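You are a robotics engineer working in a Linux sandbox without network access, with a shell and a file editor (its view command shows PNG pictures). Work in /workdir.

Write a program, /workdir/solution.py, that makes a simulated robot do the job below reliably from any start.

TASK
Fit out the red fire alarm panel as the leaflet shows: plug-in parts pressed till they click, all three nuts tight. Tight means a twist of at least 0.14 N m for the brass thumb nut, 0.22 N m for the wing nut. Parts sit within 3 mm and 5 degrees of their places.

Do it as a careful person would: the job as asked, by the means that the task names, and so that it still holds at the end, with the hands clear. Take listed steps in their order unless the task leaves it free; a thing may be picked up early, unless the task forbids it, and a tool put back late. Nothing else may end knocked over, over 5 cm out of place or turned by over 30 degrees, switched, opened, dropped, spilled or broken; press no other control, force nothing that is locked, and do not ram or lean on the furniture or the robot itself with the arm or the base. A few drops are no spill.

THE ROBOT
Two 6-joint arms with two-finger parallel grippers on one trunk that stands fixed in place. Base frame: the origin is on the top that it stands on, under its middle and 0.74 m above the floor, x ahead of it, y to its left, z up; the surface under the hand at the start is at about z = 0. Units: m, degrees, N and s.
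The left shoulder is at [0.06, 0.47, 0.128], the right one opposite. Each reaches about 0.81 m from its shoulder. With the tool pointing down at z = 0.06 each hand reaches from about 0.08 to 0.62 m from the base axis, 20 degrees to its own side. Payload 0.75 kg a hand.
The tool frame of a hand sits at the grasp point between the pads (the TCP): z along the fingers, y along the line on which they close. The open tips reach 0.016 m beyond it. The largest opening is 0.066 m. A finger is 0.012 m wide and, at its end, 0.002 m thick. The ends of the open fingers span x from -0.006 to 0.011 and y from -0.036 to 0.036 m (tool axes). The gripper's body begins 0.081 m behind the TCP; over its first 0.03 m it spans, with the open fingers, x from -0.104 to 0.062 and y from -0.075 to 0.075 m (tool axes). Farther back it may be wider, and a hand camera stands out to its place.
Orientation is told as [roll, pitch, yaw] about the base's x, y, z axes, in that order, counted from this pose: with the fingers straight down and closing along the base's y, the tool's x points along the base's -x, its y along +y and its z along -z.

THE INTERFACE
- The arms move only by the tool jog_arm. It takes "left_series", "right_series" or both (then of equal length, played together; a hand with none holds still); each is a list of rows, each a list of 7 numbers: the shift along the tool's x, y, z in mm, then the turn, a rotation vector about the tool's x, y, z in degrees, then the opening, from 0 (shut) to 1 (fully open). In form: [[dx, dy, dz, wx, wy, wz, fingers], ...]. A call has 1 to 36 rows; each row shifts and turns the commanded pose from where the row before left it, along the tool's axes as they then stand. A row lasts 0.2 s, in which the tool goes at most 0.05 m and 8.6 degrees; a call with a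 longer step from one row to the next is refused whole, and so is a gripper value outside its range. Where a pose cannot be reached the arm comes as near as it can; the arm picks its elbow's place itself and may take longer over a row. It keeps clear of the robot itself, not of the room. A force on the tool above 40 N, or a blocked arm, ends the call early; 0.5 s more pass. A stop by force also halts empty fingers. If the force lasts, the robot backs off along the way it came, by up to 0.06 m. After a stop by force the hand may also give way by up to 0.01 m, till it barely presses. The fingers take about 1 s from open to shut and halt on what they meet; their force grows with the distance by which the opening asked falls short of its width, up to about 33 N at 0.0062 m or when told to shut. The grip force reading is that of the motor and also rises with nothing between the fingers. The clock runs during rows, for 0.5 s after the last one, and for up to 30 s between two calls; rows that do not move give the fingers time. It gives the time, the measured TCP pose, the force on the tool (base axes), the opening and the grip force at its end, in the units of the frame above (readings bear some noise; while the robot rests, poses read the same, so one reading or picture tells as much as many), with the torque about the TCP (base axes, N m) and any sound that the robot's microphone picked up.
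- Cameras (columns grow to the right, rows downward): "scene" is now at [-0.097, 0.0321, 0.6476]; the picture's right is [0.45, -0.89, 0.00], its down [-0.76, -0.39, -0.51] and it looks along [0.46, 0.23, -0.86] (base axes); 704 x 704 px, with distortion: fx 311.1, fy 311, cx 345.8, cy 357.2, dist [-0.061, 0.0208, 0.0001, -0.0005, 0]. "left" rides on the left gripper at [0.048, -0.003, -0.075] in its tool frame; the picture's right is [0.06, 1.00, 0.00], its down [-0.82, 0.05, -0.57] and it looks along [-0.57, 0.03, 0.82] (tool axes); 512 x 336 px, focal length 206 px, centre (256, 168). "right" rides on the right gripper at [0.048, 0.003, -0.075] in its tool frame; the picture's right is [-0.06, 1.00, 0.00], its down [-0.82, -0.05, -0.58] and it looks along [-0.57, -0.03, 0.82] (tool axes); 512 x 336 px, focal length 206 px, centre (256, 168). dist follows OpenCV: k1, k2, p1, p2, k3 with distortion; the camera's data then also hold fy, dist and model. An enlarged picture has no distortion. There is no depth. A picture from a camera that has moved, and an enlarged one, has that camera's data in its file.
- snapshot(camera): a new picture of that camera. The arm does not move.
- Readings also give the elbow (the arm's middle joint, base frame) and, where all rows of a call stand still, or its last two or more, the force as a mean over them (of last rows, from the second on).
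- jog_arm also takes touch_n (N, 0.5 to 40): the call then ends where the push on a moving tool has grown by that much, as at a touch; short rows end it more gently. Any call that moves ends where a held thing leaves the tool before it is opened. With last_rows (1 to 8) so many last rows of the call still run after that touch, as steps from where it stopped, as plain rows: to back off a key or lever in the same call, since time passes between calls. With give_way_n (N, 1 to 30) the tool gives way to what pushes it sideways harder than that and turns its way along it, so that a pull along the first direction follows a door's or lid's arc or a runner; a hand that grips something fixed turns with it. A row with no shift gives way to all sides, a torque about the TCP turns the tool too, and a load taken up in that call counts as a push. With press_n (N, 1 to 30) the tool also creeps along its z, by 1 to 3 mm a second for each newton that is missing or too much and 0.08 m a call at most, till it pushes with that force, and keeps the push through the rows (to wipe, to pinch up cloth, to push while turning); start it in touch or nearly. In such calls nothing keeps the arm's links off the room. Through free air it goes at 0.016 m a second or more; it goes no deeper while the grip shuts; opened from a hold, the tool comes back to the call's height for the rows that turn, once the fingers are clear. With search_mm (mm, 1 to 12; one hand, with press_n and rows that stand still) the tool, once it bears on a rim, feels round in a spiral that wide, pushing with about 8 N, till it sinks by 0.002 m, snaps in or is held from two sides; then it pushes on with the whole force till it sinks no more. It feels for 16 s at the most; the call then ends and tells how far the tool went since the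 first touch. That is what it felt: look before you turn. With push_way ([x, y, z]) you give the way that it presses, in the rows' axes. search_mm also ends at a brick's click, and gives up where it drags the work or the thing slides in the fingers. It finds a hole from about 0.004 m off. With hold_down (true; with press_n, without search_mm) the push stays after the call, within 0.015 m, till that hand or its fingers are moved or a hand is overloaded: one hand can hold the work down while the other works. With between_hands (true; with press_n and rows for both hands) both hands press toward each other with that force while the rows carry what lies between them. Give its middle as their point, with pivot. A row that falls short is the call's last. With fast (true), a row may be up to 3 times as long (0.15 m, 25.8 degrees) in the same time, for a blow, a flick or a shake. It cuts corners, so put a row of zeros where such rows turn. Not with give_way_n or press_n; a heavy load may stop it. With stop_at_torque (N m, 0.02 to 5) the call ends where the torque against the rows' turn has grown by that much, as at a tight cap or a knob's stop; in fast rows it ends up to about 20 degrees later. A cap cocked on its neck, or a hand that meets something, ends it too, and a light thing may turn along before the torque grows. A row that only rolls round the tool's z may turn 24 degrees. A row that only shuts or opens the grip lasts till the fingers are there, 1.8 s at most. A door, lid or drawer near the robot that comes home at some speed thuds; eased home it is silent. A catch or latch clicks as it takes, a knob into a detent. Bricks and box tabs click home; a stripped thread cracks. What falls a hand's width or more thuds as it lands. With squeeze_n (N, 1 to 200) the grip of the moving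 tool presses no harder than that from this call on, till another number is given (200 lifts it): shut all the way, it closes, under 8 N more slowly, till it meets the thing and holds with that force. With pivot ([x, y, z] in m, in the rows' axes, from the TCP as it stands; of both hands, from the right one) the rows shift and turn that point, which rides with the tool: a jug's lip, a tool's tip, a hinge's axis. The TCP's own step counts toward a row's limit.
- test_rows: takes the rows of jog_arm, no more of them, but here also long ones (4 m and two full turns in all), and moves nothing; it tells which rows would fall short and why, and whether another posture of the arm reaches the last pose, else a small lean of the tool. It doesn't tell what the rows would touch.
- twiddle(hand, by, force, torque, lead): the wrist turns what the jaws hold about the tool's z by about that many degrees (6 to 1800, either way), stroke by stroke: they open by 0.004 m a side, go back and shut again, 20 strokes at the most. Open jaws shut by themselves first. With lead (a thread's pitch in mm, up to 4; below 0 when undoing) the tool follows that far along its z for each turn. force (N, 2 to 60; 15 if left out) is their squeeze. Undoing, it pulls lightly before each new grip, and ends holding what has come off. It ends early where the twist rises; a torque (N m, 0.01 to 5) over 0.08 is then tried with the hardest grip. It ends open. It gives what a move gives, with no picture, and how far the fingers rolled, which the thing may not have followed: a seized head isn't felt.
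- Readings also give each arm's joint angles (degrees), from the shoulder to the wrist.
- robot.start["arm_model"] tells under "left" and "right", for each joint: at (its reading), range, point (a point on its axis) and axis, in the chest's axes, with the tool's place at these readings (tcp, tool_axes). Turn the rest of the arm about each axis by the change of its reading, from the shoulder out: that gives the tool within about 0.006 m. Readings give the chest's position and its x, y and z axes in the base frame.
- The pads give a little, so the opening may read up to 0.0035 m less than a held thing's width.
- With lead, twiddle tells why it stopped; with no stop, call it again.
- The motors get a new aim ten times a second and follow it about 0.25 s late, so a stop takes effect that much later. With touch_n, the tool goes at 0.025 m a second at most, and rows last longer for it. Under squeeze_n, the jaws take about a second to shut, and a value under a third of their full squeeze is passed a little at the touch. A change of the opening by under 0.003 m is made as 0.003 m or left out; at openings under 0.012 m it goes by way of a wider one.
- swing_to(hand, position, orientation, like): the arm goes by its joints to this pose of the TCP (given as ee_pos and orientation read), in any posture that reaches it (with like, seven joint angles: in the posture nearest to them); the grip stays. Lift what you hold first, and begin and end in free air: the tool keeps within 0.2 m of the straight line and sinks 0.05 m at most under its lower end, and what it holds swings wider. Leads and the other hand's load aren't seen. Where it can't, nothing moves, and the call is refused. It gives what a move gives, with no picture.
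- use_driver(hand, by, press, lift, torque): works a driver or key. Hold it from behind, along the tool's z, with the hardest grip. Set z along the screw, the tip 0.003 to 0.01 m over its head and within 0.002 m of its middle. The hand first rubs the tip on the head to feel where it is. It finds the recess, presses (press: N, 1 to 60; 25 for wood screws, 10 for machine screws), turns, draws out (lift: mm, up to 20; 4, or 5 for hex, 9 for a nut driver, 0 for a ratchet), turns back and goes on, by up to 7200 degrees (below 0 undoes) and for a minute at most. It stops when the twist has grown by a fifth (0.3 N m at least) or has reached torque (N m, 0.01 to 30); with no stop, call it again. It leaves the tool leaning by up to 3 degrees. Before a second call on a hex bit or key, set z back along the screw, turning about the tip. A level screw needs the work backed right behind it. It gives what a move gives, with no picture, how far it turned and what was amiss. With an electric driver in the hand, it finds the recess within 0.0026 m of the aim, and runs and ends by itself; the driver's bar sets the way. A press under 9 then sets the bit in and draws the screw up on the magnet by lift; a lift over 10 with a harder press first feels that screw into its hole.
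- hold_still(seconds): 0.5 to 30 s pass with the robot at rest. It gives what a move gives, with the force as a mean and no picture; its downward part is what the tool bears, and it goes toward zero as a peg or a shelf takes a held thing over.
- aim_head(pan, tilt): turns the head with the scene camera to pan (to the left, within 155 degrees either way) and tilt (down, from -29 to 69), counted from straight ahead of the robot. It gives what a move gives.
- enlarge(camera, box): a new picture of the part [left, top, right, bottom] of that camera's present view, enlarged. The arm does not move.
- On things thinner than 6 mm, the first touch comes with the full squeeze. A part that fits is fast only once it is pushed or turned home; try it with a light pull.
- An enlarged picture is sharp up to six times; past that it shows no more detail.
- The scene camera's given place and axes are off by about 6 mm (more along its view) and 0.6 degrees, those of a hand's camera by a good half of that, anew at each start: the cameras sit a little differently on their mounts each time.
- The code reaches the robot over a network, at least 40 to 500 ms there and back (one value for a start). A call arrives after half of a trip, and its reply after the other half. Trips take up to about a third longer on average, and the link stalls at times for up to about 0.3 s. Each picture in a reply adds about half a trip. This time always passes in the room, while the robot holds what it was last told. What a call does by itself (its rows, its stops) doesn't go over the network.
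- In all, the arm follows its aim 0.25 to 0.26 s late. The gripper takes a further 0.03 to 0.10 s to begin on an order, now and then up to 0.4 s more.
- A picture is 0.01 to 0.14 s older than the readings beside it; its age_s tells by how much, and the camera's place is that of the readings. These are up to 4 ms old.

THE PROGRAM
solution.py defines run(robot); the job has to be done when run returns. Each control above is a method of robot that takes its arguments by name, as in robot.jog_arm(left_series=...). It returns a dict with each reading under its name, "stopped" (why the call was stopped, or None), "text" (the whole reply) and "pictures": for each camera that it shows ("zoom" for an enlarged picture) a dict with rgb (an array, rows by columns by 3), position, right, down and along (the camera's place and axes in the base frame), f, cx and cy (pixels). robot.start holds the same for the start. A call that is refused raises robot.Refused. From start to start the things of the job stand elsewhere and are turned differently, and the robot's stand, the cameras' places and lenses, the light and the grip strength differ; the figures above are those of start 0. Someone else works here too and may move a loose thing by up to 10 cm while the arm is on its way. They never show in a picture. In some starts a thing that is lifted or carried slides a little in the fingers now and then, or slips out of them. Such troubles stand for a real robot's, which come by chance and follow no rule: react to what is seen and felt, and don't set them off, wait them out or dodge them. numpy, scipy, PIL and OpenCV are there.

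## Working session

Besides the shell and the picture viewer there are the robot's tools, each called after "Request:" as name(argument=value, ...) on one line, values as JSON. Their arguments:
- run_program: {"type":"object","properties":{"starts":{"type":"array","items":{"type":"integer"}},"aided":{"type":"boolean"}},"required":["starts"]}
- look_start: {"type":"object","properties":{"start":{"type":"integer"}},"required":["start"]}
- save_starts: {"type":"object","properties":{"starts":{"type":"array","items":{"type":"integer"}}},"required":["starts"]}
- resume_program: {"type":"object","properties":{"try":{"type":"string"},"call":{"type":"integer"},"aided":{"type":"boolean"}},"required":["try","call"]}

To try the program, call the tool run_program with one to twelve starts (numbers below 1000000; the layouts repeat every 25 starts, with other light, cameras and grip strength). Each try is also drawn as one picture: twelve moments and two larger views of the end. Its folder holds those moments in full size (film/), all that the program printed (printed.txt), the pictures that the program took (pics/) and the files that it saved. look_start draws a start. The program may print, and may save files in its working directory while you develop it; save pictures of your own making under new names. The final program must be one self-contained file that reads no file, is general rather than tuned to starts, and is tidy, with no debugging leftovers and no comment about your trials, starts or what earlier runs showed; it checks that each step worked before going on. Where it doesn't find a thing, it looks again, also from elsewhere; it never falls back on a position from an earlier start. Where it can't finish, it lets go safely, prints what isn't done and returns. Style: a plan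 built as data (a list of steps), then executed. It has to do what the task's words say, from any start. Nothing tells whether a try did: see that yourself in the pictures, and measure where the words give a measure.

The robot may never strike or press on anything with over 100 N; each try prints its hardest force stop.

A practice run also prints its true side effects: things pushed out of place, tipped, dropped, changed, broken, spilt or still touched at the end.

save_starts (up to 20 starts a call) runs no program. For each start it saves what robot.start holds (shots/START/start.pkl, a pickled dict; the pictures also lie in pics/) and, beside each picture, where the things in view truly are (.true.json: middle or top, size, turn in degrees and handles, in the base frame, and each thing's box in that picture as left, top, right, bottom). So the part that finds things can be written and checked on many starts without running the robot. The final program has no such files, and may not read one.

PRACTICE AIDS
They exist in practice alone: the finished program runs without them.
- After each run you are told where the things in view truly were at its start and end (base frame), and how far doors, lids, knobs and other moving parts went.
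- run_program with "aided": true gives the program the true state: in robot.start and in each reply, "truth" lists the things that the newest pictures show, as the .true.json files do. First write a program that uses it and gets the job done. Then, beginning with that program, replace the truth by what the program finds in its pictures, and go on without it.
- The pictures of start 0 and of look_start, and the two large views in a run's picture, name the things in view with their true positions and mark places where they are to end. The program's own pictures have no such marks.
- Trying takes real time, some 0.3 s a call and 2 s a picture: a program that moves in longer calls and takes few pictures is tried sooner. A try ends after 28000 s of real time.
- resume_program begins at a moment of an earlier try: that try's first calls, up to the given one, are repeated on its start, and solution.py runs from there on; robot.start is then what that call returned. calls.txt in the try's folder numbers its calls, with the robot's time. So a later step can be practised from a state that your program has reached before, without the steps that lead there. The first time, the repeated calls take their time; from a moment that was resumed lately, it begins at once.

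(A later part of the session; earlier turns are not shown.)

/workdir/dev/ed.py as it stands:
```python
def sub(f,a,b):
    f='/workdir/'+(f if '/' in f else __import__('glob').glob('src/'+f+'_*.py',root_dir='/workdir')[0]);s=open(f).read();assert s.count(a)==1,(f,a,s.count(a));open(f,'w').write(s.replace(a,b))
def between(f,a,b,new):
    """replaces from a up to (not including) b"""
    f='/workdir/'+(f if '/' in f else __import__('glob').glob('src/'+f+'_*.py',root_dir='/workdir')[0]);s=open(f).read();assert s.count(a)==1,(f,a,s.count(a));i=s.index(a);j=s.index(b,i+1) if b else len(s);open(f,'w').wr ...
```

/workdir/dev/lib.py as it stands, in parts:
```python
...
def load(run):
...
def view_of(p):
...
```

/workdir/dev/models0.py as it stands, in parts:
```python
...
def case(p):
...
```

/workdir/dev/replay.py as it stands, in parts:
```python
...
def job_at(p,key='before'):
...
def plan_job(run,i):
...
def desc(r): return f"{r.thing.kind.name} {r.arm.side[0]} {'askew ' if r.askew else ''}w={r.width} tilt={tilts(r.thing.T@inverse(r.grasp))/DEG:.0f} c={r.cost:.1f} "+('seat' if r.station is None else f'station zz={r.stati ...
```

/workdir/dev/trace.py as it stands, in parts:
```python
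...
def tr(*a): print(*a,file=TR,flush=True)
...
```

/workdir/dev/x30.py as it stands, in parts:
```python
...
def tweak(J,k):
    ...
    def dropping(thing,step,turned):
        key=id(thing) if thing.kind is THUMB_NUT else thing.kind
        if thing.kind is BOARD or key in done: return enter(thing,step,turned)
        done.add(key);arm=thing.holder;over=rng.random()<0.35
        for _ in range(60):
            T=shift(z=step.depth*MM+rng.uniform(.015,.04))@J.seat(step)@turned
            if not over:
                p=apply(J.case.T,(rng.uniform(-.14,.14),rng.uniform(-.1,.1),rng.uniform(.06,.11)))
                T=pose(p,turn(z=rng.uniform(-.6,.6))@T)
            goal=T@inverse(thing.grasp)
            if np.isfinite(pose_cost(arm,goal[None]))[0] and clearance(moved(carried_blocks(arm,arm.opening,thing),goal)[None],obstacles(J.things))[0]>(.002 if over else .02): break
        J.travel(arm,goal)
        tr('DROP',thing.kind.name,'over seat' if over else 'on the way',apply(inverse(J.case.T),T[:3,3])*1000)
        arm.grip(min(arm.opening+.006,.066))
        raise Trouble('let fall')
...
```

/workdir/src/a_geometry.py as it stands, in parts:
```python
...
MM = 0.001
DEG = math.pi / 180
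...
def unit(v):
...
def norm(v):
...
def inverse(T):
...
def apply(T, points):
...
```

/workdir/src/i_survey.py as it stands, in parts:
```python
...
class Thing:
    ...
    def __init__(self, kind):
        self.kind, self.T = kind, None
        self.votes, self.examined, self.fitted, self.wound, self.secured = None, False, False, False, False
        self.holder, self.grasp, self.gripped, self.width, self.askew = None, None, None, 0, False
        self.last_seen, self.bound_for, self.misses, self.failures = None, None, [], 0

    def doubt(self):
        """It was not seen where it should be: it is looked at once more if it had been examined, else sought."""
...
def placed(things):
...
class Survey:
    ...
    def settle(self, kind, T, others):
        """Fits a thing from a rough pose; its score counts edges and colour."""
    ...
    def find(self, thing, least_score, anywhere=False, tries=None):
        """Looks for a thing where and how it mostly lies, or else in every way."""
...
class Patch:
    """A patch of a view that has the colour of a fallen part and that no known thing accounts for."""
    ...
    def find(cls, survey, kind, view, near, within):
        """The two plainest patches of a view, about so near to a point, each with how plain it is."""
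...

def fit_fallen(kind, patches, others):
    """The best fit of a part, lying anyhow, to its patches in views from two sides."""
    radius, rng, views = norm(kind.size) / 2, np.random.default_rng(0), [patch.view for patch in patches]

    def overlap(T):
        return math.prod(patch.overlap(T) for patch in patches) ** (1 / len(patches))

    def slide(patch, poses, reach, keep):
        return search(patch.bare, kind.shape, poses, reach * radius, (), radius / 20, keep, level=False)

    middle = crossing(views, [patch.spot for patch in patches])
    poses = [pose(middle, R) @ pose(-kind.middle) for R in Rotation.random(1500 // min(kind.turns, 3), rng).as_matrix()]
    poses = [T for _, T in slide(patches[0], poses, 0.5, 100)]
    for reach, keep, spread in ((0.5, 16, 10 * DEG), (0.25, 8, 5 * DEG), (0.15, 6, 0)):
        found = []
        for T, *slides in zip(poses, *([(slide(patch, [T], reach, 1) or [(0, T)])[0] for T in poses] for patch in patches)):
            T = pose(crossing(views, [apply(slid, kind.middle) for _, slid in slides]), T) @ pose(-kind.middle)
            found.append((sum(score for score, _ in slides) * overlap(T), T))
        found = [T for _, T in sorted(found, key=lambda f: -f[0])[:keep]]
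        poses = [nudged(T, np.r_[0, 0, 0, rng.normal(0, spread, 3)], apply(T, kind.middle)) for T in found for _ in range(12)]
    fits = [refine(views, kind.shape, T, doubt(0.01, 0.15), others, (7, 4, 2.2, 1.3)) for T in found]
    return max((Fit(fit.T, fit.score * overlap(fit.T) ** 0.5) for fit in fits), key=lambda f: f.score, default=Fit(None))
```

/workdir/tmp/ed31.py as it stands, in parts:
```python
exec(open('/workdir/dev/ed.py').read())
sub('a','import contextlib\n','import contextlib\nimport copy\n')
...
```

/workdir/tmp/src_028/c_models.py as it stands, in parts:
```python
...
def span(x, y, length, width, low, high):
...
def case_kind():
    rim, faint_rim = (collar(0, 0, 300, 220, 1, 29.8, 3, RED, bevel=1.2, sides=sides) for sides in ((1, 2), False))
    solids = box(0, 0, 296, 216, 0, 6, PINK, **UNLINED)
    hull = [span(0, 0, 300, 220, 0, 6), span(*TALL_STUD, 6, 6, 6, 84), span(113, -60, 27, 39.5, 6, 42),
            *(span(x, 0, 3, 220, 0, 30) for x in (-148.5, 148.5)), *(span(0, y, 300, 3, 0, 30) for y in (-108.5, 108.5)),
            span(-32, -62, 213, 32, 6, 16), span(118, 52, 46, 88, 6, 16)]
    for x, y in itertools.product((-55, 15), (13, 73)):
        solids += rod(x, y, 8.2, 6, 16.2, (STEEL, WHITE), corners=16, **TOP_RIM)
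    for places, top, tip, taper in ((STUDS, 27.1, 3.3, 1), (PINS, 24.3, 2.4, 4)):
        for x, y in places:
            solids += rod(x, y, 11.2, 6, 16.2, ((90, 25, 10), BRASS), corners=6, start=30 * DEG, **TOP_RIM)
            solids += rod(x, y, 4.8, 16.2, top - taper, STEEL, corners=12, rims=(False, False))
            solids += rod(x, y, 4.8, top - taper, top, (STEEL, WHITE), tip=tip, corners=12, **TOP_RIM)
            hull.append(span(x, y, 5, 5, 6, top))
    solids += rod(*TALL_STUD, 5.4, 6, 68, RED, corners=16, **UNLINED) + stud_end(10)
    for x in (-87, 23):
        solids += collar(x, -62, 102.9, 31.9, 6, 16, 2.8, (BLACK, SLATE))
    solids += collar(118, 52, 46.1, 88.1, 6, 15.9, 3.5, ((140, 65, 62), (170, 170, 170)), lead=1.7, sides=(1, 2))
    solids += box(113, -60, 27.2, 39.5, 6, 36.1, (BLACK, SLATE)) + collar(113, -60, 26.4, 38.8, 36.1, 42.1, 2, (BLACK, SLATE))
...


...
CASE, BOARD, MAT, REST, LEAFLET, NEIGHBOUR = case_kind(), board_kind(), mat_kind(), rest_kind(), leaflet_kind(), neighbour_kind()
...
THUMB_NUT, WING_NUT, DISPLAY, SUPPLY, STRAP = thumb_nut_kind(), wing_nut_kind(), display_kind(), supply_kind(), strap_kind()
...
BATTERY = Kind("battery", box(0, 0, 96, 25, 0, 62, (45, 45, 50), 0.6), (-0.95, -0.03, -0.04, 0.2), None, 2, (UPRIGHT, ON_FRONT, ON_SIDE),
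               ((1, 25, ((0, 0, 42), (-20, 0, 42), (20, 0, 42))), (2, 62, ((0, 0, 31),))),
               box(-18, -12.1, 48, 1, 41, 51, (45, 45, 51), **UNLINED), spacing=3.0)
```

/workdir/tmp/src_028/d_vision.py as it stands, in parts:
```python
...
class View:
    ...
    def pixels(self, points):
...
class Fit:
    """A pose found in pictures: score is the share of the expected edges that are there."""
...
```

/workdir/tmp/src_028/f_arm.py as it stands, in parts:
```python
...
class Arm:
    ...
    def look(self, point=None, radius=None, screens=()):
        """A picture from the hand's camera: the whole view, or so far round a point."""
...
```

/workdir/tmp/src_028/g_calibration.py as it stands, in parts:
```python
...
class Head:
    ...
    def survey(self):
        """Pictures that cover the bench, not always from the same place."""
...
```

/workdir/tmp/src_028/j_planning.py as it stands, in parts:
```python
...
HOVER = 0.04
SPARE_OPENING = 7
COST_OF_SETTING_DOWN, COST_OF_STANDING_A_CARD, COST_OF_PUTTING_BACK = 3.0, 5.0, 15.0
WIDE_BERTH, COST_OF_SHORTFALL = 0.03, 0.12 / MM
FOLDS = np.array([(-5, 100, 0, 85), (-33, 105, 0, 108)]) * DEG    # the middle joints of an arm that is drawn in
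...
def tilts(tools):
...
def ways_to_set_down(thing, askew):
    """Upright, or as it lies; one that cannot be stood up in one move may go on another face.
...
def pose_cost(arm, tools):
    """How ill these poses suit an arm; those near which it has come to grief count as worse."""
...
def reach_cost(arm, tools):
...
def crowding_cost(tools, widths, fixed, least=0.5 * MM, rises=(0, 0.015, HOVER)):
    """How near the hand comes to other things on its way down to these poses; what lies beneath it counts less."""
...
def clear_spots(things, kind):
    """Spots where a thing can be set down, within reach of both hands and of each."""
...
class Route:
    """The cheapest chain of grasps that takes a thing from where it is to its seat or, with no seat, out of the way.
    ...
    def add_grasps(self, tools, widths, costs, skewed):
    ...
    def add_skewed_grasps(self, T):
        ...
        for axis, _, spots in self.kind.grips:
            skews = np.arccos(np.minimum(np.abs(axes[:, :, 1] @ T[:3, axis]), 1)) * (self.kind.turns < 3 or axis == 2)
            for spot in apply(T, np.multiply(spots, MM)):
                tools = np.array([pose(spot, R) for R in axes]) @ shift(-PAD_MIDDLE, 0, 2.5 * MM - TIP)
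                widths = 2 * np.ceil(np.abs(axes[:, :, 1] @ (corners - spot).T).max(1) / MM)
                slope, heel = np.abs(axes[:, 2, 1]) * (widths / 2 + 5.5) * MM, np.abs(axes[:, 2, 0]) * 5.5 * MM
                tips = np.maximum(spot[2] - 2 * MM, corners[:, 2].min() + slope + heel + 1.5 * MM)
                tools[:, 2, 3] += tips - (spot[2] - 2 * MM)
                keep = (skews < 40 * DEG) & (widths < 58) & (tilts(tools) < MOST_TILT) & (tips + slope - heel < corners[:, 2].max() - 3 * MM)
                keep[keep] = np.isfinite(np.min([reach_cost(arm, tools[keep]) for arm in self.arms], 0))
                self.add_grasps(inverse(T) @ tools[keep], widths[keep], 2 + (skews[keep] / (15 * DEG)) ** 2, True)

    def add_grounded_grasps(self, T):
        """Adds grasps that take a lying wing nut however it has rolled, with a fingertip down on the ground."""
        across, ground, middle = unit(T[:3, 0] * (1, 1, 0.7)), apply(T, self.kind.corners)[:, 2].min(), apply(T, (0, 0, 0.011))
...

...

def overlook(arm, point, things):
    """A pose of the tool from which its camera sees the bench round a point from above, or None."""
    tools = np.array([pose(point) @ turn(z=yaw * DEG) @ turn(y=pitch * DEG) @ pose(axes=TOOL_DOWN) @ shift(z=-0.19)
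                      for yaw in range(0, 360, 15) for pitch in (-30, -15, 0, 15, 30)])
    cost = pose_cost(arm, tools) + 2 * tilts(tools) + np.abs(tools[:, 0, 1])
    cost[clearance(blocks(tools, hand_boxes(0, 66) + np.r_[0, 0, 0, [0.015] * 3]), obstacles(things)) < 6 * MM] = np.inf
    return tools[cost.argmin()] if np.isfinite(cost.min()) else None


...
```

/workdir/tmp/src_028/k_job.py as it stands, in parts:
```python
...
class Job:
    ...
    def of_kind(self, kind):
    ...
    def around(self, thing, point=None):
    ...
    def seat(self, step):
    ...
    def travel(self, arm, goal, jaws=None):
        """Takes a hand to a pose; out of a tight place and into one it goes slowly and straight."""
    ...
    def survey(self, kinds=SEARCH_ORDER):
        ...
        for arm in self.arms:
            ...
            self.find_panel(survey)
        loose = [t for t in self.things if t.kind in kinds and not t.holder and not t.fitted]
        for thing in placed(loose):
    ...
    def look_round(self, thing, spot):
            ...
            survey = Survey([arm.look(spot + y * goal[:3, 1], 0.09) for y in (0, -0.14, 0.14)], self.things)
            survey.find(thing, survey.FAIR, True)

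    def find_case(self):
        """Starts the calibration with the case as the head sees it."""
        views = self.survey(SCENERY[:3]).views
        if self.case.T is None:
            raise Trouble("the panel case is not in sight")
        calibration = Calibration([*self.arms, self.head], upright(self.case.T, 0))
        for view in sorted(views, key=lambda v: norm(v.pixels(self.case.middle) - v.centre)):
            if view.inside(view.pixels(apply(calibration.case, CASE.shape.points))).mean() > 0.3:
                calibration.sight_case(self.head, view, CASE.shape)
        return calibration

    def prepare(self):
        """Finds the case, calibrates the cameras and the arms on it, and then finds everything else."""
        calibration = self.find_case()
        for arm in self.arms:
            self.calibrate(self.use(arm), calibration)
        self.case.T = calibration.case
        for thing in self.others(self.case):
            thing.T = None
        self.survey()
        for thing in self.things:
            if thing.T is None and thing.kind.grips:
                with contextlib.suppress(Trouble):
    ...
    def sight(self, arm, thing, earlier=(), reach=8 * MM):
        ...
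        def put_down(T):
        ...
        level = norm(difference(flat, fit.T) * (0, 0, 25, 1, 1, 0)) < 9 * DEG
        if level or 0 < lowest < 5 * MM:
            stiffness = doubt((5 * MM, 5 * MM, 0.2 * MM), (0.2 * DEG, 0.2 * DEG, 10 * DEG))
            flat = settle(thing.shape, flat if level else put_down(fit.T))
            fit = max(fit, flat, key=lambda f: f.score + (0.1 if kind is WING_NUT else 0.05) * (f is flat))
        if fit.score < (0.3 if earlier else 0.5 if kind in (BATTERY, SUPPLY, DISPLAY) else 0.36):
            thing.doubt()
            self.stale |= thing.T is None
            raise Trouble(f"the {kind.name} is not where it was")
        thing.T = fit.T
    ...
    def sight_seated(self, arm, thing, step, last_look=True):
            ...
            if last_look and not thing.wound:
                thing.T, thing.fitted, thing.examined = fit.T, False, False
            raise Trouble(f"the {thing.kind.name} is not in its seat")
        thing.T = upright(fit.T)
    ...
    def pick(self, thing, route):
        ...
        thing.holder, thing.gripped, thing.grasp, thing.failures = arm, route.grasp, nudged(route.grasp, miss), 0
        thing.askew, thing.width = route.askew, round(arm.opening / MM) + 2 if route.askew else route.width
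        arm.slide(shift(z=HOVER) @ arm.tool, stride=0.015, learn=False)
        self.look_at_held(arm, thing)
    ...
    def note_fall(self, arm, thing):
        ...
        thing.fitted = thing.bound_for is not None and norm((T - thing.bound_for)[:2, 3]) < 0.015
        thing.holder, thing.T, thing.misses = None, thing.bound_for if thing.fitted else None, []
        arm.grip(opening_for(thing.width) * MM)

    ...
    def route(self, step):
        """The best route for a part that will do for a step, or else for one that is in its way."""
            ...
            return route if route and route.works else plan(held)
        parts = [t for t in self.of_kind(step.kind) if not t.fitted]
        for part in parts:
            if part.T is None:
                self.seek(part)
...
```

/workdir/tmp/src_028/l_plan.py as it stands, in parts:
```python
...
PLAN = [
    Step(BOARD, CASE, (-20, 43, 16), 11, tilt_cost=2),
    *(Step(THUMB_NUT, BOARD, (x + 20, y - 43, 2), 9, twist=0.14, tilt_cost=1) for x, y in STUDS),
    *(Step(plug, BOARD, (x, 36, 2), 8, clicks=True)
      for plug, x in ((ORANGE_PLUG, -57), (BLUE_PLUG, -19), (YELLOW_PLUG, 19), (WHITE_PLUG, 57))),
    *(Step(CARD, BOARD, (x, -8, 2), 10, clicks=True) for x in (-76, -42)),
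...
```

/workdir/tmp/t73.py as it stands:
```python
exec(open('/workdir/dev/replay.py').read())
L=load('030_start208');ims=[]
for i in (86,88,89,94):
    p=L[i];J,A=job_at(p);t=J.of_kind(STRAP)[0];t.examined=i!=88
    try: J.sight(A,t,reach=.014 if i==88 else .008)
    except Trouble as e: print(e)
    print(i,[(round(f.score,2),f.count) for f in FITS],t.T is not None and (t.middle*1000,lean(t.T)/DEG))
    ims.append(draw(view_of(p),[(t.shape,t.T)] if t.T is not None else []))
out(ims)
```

View /workdir/tmp/a.jpg

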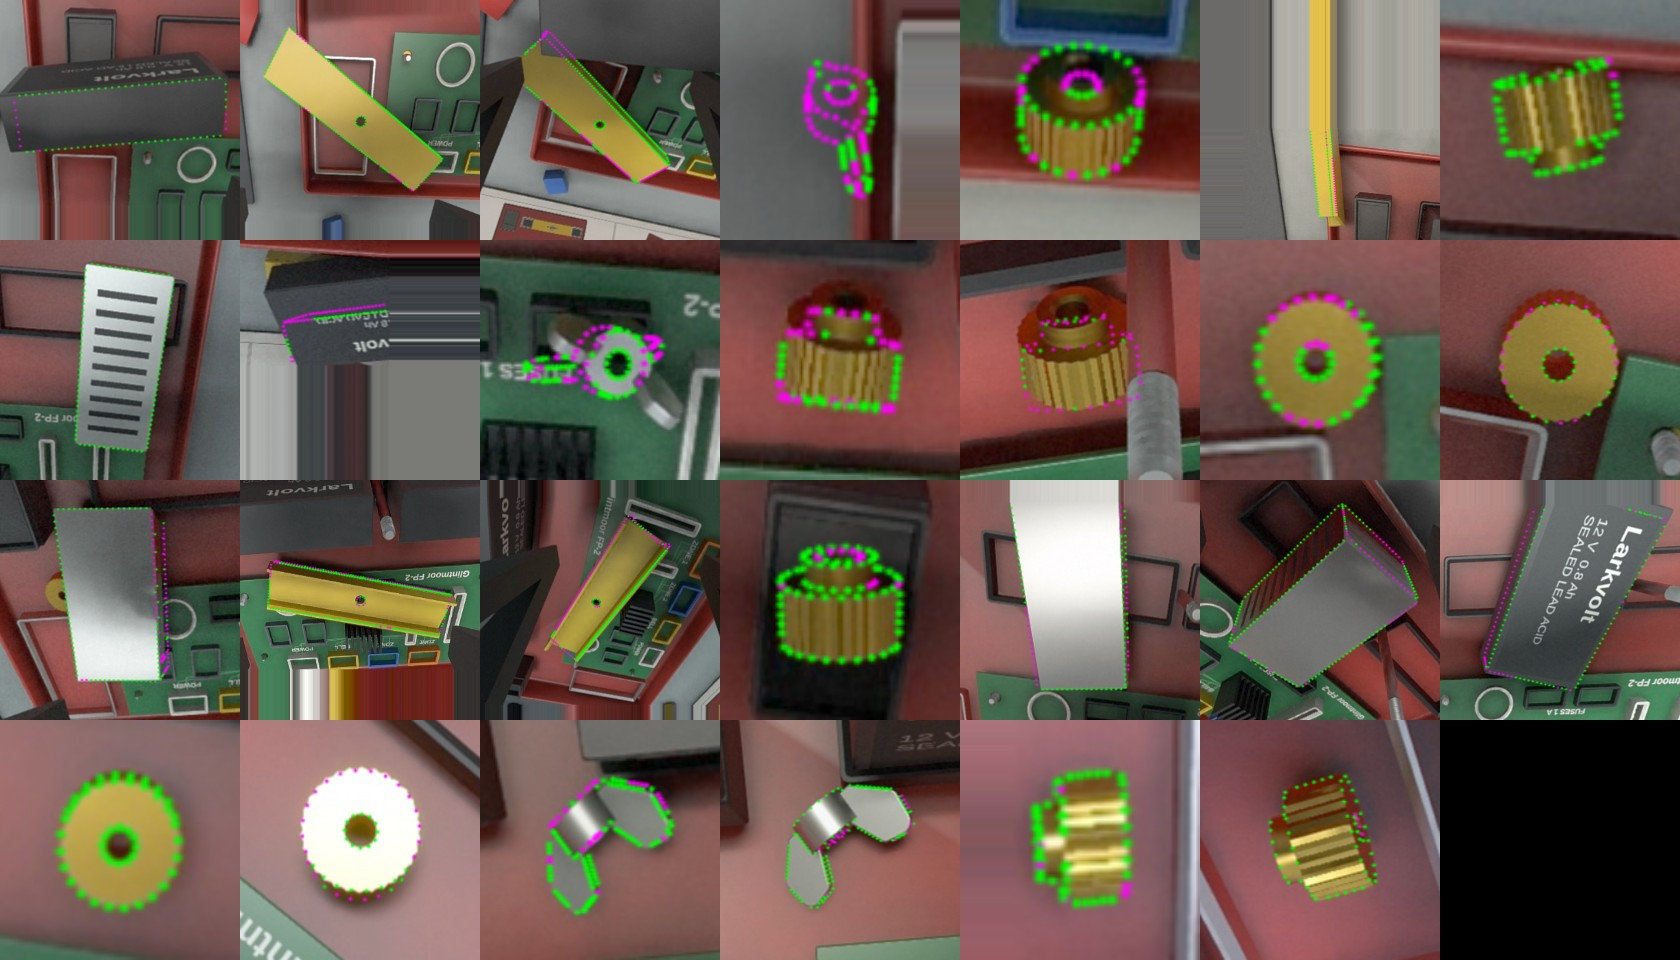

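```bash
cd /workdir; cat > tmp/ed32.py <<'EOF'
exec(open('/workdir/dev/ed.py').read())
sub('i','''def fit_fallen(kind, patches, others):
    """The best fit of a part, lying anyhow, to its patches in views from two sides."""''','''def fit_fallen(kind, patches, others, guesses):
    """The best fit of a part, lying as guessed or anyhow, to its patches in views from two sides."""''')
sub('i','(7, 4, 2.2, 1.3)) for T in found]','(7, 4, 2.2, 1.3)) for T in found + guesses]')
sub('i','''        self.votes, self.examined, self.fitted, self.wound, self.secured = None, False, False, False, False
''','''        self.votes, self.examined, self.fallen, self.fitted, self.wound, self.secured = None, False, False, False, False, False
''')
sub('j','''def overlook(arm, point, things):
    """A pose of the tool from which its camera sees the bench round a point from above, or None."""''','''def overlook(arm, point, things, unlike=()):
    """A pose of the tool from which its camera sees the bench round a point from above, otherwise than some views do; or None."""''')
sub('j','''    cost = pose_cost(arm, tools) + 2 * tilts(tools) + np.abs(tools[:, 0, 1])
''','''    cost, sights = pose_cost(arm, tools) + 2 * tilts(tools) + np.abs(tools[:, 0, 1]), unit((tools @ arm.mount)[:, :3, 3] - point)
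    cost += sum(10 * np.abs(np.linalg.norm(sights - unit(view.T[:3, 3] - point), axis=1) - 0.45) - 8 * sights[:, 2] for view in unlike)
''')
sub('k','''            survey.find(thing, survey.FAIR, True)

''','''            survey.find(thing, survey.FAIR, True)
            if thing.fallen and (thing.T is None or norm(thing.middle - self.case.middle) < 0.22):
                self.find_fallen(arm, thing, survey, spot)

    def find_fallen(self, arm, thing, survey, near):
        """Looks from two sides at what might be a part that has fallen among others, and fits it however it lies."""
        kind, guess, thing.T = thing.kind, thing.T, None
        found = [(plainness / (1 + sum(norm(miss - patch.spot) < 0.02 for miss in thing.misses)), patch.spot)
                 for view in survey.views for plainness, patch in Patch.find(survey, kind, view, near, 0.1)]
        best, radius = Fit(guess, 0.2), norm(kind.size) / 2
        for _ in range(3):
            spot, views = max(found, key=lambda f: f[0])[1], []
            for _ in range(2):
                if (goal := overlook(arm, spot, self.things, views)) is not None:
                    self.travel(arm, goal)
                    views.append(arm.look(spot, radius + 0.03))
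            patches = [next(Patch.find(survey, kind, view, spot, radius + 0.015))[1] for view in views]
            if patches:
                best = max(best, fit_fallen(kind, patches, self.around(thing, spot), [guess] * (guess is not None)), key=lambda f: f.score)
            if best.score > 0.3 or not (found := [f for f in found if norm(f[1] - spot) > radius]):
                break
        thing.T = best.T

''')
# sight
sub('k','''        if level or 0 < lowest < 5 * MM:
''','''        if (sunk := lowest + ground < -3.5 * MM) or level or 0 < lowest < 5 * MM:
''')
sub('k','''            flat = settle(thing.shape, flat if level else put_down(fit.T))
            fit = max(fit, flat, key=lambda f: f.score + (0.1 if kind is WING_NUT else 0.05) * (f is flat))
        if fit.score < (0.3 if earlier else 0.5 if kind in (BATTERY, SUPPLY, DISPLAY) else 0.36):
            thing.doubt()
            self.stale |= thing.T is None
''','''            flat = best(thing.shape, [flat, put_down(fit.T)], 4) if sunk else settle(thing.shape, flat if level else put_down(fit.T))
            fit = max(fit, flat, key=lambda f: f.score + (0.1 if kind is WING_NUT or sunk else 0.05) * (f is flat))
        if fit.score < (0.3 if earlier else 0.5 if kind in (BATTERY, SUPPLY, DISPLAY) and not thing.fallen else 0.36):
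            thing.doubt()
            self.stale |= thing.T is None and not thing.fallen
''')
sub('k','''                thing.T, thing.fitted, thing.examined = fit.T, False, False
''','''                thing.T, thing.fitted, thing.examined, thing.fallen = fit.T, False, False, True
''')
sub('k','''        thing.holder, thing.T, thing.misses = None, thing.bound_for if thing.fitted else None, []
''','''        thing.holder, thing.T, thing.misses, thing.fallen = None, thing.bound_for if thing.fitted else None, [], True
''')
sub('k','''        thing.askew, thing.width = route.askew, round(arm.opening / MM) + 2 if route.askew else route.width
''','''        thing.askew, thing.width, thing.fallen = route.askew, round(arm.opening / MM) + 2 if route.askew else route.width, False
''')
sub('k','''        parts = [t for t in self.of_kind(step.kind) if not t.fitted]
        for part in parts:
''','''        parts = [t for t in self.of_kind(step.kind) if not t.fitted]
        for part in (parts := [t for t in parts if t.fallen] or parts):
''')
sub('c','''for y in (-108.5, 108.5)),
            span(-32, -62, 213, 32, 6, 16), span(118, 52, 46, 88, 6, 16)]
''','''for y in (-108.5, 108.5)),
            span(-32, -62, 13, 32, 6, 16), *(span(x, -62, 3, 32, 6, 16) for x in (-137, 73)), *(span(-32, y, 213, 3, 6, 16) for y in (-76.5, -47.5)),
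            *(span(x, 52, 3.5, 88, 6, 16) for x in (96.75, 139.25)), *(span(118, y, 46, 3.5, 6, 16) for y in (9.75, 94.25))]
''')
EOF
python3 tmp/ed32.py; python3 tmp/t73.py; grep -n "bound_for" src/*.py
```

```text
the strap is not where it was
86 [(0.07, 147), (0.07, 283), (0.07, 122), (0.12, 236), (0.07, 145), (0.09, 102), (0.12, 218), (0.08, 143), (0.08, 100), (0.1, 51), (0.09, 55), (0.16, 154), (0.08, 211), (0.08, 193), (0.1, 121), (0.06, 139)] (array([500.359, 140.186,   6.016]), 0.12023455458787453)
the strap is not where it was
88 [(0.14, 285), (0.15, 273), (0.16, 290), (0.11, 350), (0.11, 350), (0.08, 326), (0.09, 326), (0.21, 202), (0.27, 203), (0.25, 230), (0.29, 214), (0.35, 174), (0.3, 193), (0.32, 185), (0.28, 220)] False
89 [(0.42, 86), (0.42, 86), (0.43, 83), (0.48, 117), (0.47, 122), (0.48, 117), (0.51, 113), (0.5, 111), (0.48, 117), (0.62, 119), (0.62, 118), (0.34, 98), (0.64, 76), (0.4, 116), (0.63, 112), (0.86, 90), (0.45, 85), (0.86, 90), (0.45, 85)] (array([478.584, 219.177,   6.051]), 0.01632664114280955)
94 [(0.56, 186), (0.56, 186), (0.49, 188), (0.79, 243), (0.79, 243), (0.37, 177), (0.21, 176)] (array([478.741, 218.803,   5.893]), 0.08393614679691883)
src/i_survey.py:22:        self.last_seen, self.bound_for, self.misses, self.failures = None, None, [], 0
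src/k_job.py:513:        thing.bound_for = shift(z=step.entered / 2 * MM) @ self.seat(step) @ turned
src/k_job.py:619:        thing.fitted = thing.bound_for is not None and norm((T - thing.bound_for)[:2, 3]) < 0.015
src/k_job.py:620:        thing.holder, thing.T, thing.misses, thing.fallen = None, thing.bound_for if thing.fitted else None, [], True
```

View /workdir/tmp/a.jpg

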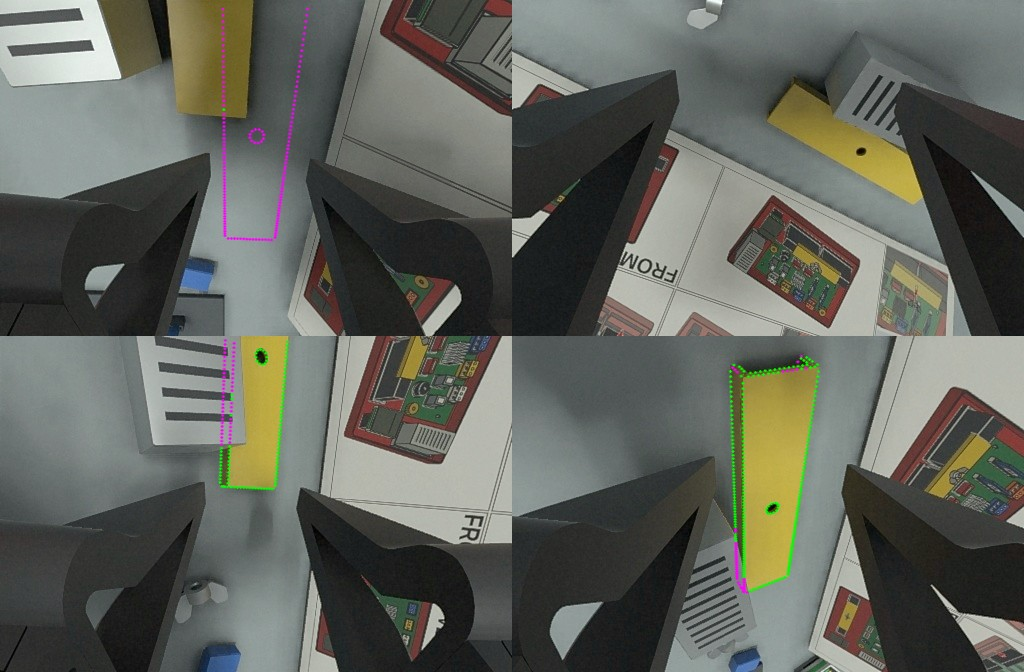

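```bash
cd /workdir; cat > tmp/ed33.py <<'EOF'
exec(open('/workdir/dev/ed.py').read())
sub('k','''t.kind in kinds and not t.holder and not t.fitted]''','''t.kind in kinds and not (t.holder or t.fitted or t.fallen)]''')
sub('j','''            for spot in apply(T, np.multiply(spots, MM)):
''','''            spots = np.unique([*spots, *np.multiply(spots, (-1, -1, 1) if self.kind.turns == 2 else 1)], axis=0)
            for spot, rise in itertools.product(apply(T, spots * MM), (0, 3, 6) if self.thing.fallen else (0,)):
''')
sub('j','''slope + heel + 1.5 * MM)
''','''slope + heel + 1.5 * MM) + rise * MM
''')
sub('j','''2 + (skews[keep] / (15 * DEG)) ** 2, True)''','''2 + (skews[keep] / (15 * DEG)) ** 2 + rise / 2, True)''')
EOF
python3 tmp/ed33.py; cat > tmp/t76.py <<'EOF'
exec(open('/workdir/dev/replay.py').read())
import resource
for run,i,name,k in [('030_start205',84,'thumb nut',2),('030_start211',70,'thumb nut',2),('030_start202',101,'strap',18),('030_start207',154,'power supply',15),('030_start206',91,'strap',18),('030_start210',93,'wing nut',19)]:
    J=plan_job(run,i);step=PLAN[k];v=view_of(load(run)[i])
    ts=[t for t in placed(J.things) if t.kind.name==name and not t.fitted]
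    if not ts: print(run,'none');continue
    t=min(ts,key=lambda t:norm(v.pixels(t.middle)-v.centre));t.fallen=True
    for askew in (False,True):
        t0=time.time();r=Route(J.arms,J.things,t,J.seat(step),step.tilt_cost,askew);print(run,i,askew,desc(r),len(r.tools),round(time.time()-t0,1),resource.getrusage(0).ru_maxrss//1024)
EOF
python3 tmp/t76.py
```

```text
030_start205 84 False thumb nut l w=20 tilt=180 c=inf seat 216 0.4 273
030_start205 84 True thumb nut r askew w=22.0 tilt=10 c=13.2 station zz=1.0 4490 143.9 678
030_start211 70 False thumb nut r w=20 tilt=0 c=7.9 station zz=-0.0 216 6.2 678
030_start211 70 True thumb nut r w=20.0 tilt=0 c=7.9 station zz=-0.0 9152 344.6 678
030_start202 101 False strap l w=33 tilt=69 c=inf seat 908 0.8 678
030_start202 101 True strap l askew w=56.0 tilt=48 c=inf seat 12686 7.1 678
030_start207 154 False power supply l w=46 tilt=42 c=11.5 station zz=0.0 360 1.2 678
030_start207 154 True power supply l w=46.0 tilt=42 c=11.5 station zz=0.0 722 1.7 678
030_start206 91 False strap l w=33 tilt=16 c=15.8 station zz=-1.0 908 0.9 678
030_start206 91 True strap l w=33.0 tilt=16 c=15.8 station zz=-1.0 2265 5.5 678
030_start210 93 False wing nut l w=35.5 tilt=49 c=inf seat 122 0.2 678
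030_start210 93 True wing nut r askew w=38.0 tilt=34 c=27.8 station zz=0.0 1830 15.0 678
```

```bash
cd /workdir; cat > tmp/ed34.py <<'EOF'
exec(open('/workdir/dev/ed.py').read())
between('j','''                keep[keep] = np.isfinite(np.min([reach_cost(arm, tools[keep])''','''
    def add_grounded_grasps''','''                tools, widths, costs = tools[keep], widths[keep], 2 + (skews[keep] / (15 * DEG)) ** 2 + rise / 2
                in_all = costs + np.min([reach_cost(arm, tools) for arm in self.arms], 0)
                keep = np.isfinite(in_all)
                in_all[keep] += crowding_cost(tools[keep], widths[keep], self.fixed)
                keep = np.argsort(in_all)[:min(np.isfinite(in_all).sum(), MOST_SKEWED_GRASPS)]
                self.add_grasps(inverse(T) @ tools[keep], widths[keep], costs[keep], True)
''')
sub('j','SPARE_OPENING = 7\n','SPARE_OPENING = 7\nMOST_SKEWED_GRASPS = 60    # for each spot of a thing\n')
EOF
python3 tmp/ed34.py; python3 tmp/t76.py; python3 dev/show.py 030_start202 101 030_start210 93
```

```text
030_start205 84 False thumb nut l w=20 tilt=180 c=inf seat 216 0.4 272
030_start205 84 True thumb nut r askew w=22.0 tilt=10 c=13.4 station zz=1.0 243 3.0 272
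030_start211 70 False thumb nut r w=20 tilt=0 c=7.9 station zz=-0.0 216 6.9 272
030_start211 70 True thumb nut r w=20.0 tilt=0 c=7.9 station zz=-0.0 516 22.2 272
030_start202 101 False strap l w=33 tilt=69 c=inf seat 908 0.6 273
030_start202 101 True strap l askew w=34.0 tilt=10 c=inf seat 2708 7.0 273
030_start207 154 False power supply l w=46 tilt=42 c=11.5 station zz=0.0 360 0.7 273
030_start207 154 True power supply l w=46.0 tilt=42 c=11.5 station zz=0.0 496 1.0 273
030_start206 91 False strap l w=33 tilt=16 c=15.8 station zz=-1.0 908 0.8 273
030_start206 91 True strap l w=33.0 tilt=16 c=15.8 station zz=-1.0 992 2.4 273
030_start210 93 False wing nut l w=35.5 tilt=49 c=inf seat 122 0.1 273
030_start210 93 True wing nut r askew w=38.0 tilt=34 c=27.8 station zz=0.0 235 3.0 273
```

View /workdir/tmp/a.jpg

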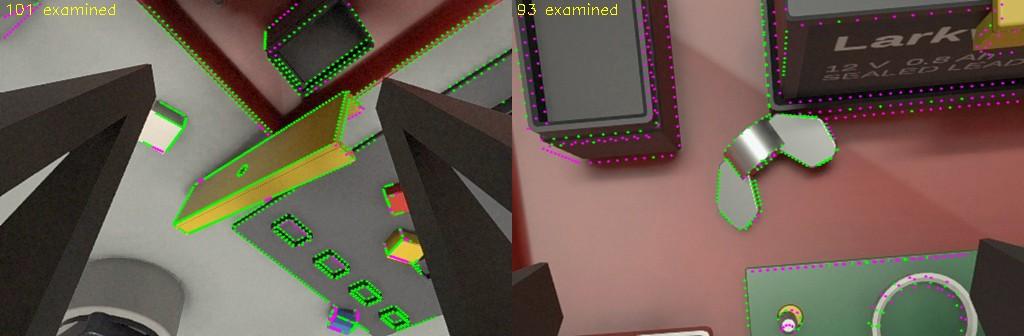

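```bash
cd /workdir; cat > tmp/t77.py <<'EOF'
exec(open('/workdir/dev/replay.py').read())
J=plan_job('030_start202',101);step=PLAN[18];t=J.of_kind(STRAP)[0];t.fallen=True
print(t.T,t.middle)
r=Route(J.arms,J.things,t,J.seat(step),step.tilt_cost,True)
f=np.isfinite(r.first_costs);print(f.sum(1),f[:,r.skewed].sum(1),len(r.stations),np.isfinite(r.seat_costs).sum(1))
print([ (np.round(s[2,:3],1).tolist(),int((np.isfinite(c)&f).sum()),int((np.isfinite(c)&np.isfinite(r.seat_costs)).sum()),int(np.isfinite(c).sum())) for s,c in zip(r.stations,r.station_costs)][::7])
print(ways_to_set_down(t,True)[1][2,:3],clear_spots(r.others,STRAP))
r=Route(J.arms,J.things,t,None,step.tilt_cost,True);print(desc(r))
EOF
python3 tmp/t77.py
```

```text
[[-0.929 -0.36  -0.09   0.199]
 [-0.104  0.019  0.994  0.047]
 [-0.356  0.933 -0.056  0.041]
 [ 0.     0.     0.     1.   ]] [0.198 0.053 0.041]
[2043 1373] [1800 1231] 0 [105  18]
[]
[-0.  1. -0.] []
strap l askew w=34.0 tilt=10 c=inf seat
```

```bash
cd /workdir; cat > tmp/t78.py <<'EOF'
exec(open('/workdir/dev/replay.py').read())
import glob
for d in sorted(glob.glob('/workdir/runs/029_*'))+sorted(glob.glob('/workdir/runs/026_*')):
    L=pickle.load(open(d+'/log.pkl','rb'));res=[]
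    for name,K in(('circuit board',BOARD),('power supply',SUPPLY),('battery',BATTERY),('strap',STRAP)):
        p=next((p for p in L if p.get('tag')=='held '+name),None)
        if p is None: continue
        J,A=job_at(p);res.append(len(clear_spots([t for t in J.things if not t.holder],K)))
    print(d[-12:],res,end='; ')
EOF
python3 tmp/t78.py
```

```text
029_start100 [1, 4, 4, 4]; 029_start101 [1, 4, 4, 4]; 029_start102 [0, 4, 4, 4]; 029_start103 [0, 4, 4, 4]; 029_start104 [0, 4, 4, 4]; 029_start105 [0, 4, 4, 4]; 029_start106 [1, 4, 4, 4]; 029_start107 [0, 4, 4, 4]; 029_start108 [0, 4, 4, 4]; 029_start109 [2, 4, 4, 4]; /029_start87 [1, 4, 4, 4]; /029_start99 [0, 4, 4, 4]; /026_start87 []; /026_start88 [1, 4, 4, 4]; /026_start89 [0, 4, 4, 4]; /026_start90 [0, 4, 4, 4]; /026_start91 [0, 4, 4, 4]; /026_start92 [0, 4, 4, 4]; /026_start93 [3, 4, 4, 4]; /026_start94 [1, 4, 4, 4]; /026_start95 [0, 4, 4, 4]; /026_start96 [0, 4, 4, 4]; /026_start97 [0, 4, 4, 4]; /026_start98 [0, 4, 4, 4]; 
```

```bash
cd /workdir; sed -i 's/over=rng.random()<0.35/over=rng.random()<0.15/' dev/x30.py; cat >> dev/trace.py <<'EOF'
_fit_fallen=fit_fallen
def fit_fallen(kind,patches,*a):
    t0=time.process_time();f=_fit_fallen(kind,patches,*a);LOG[-1]['tag']='fallen '+kind.name;LOG[-1]['fit']=f.T
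    tr('  fallen',f'#{len(LOG)-1}',round(f.score,2),len(patches),None if f.T is None else (apply(inverse(JOB[0].case.T)@f.T,kind.middle)*1000,round(1000*apply(f.T,kind.corners)[:,2].min())),f'{time.process_time()-t0:.0f}s');return f
EOF
cat src/*.py dev/trace.py dev/e14.py dev/x30.py > solution.py; python3 -c "exec(open('solution.py').read().split('import pickle,time')[0])"
```

```text
(no output)
```

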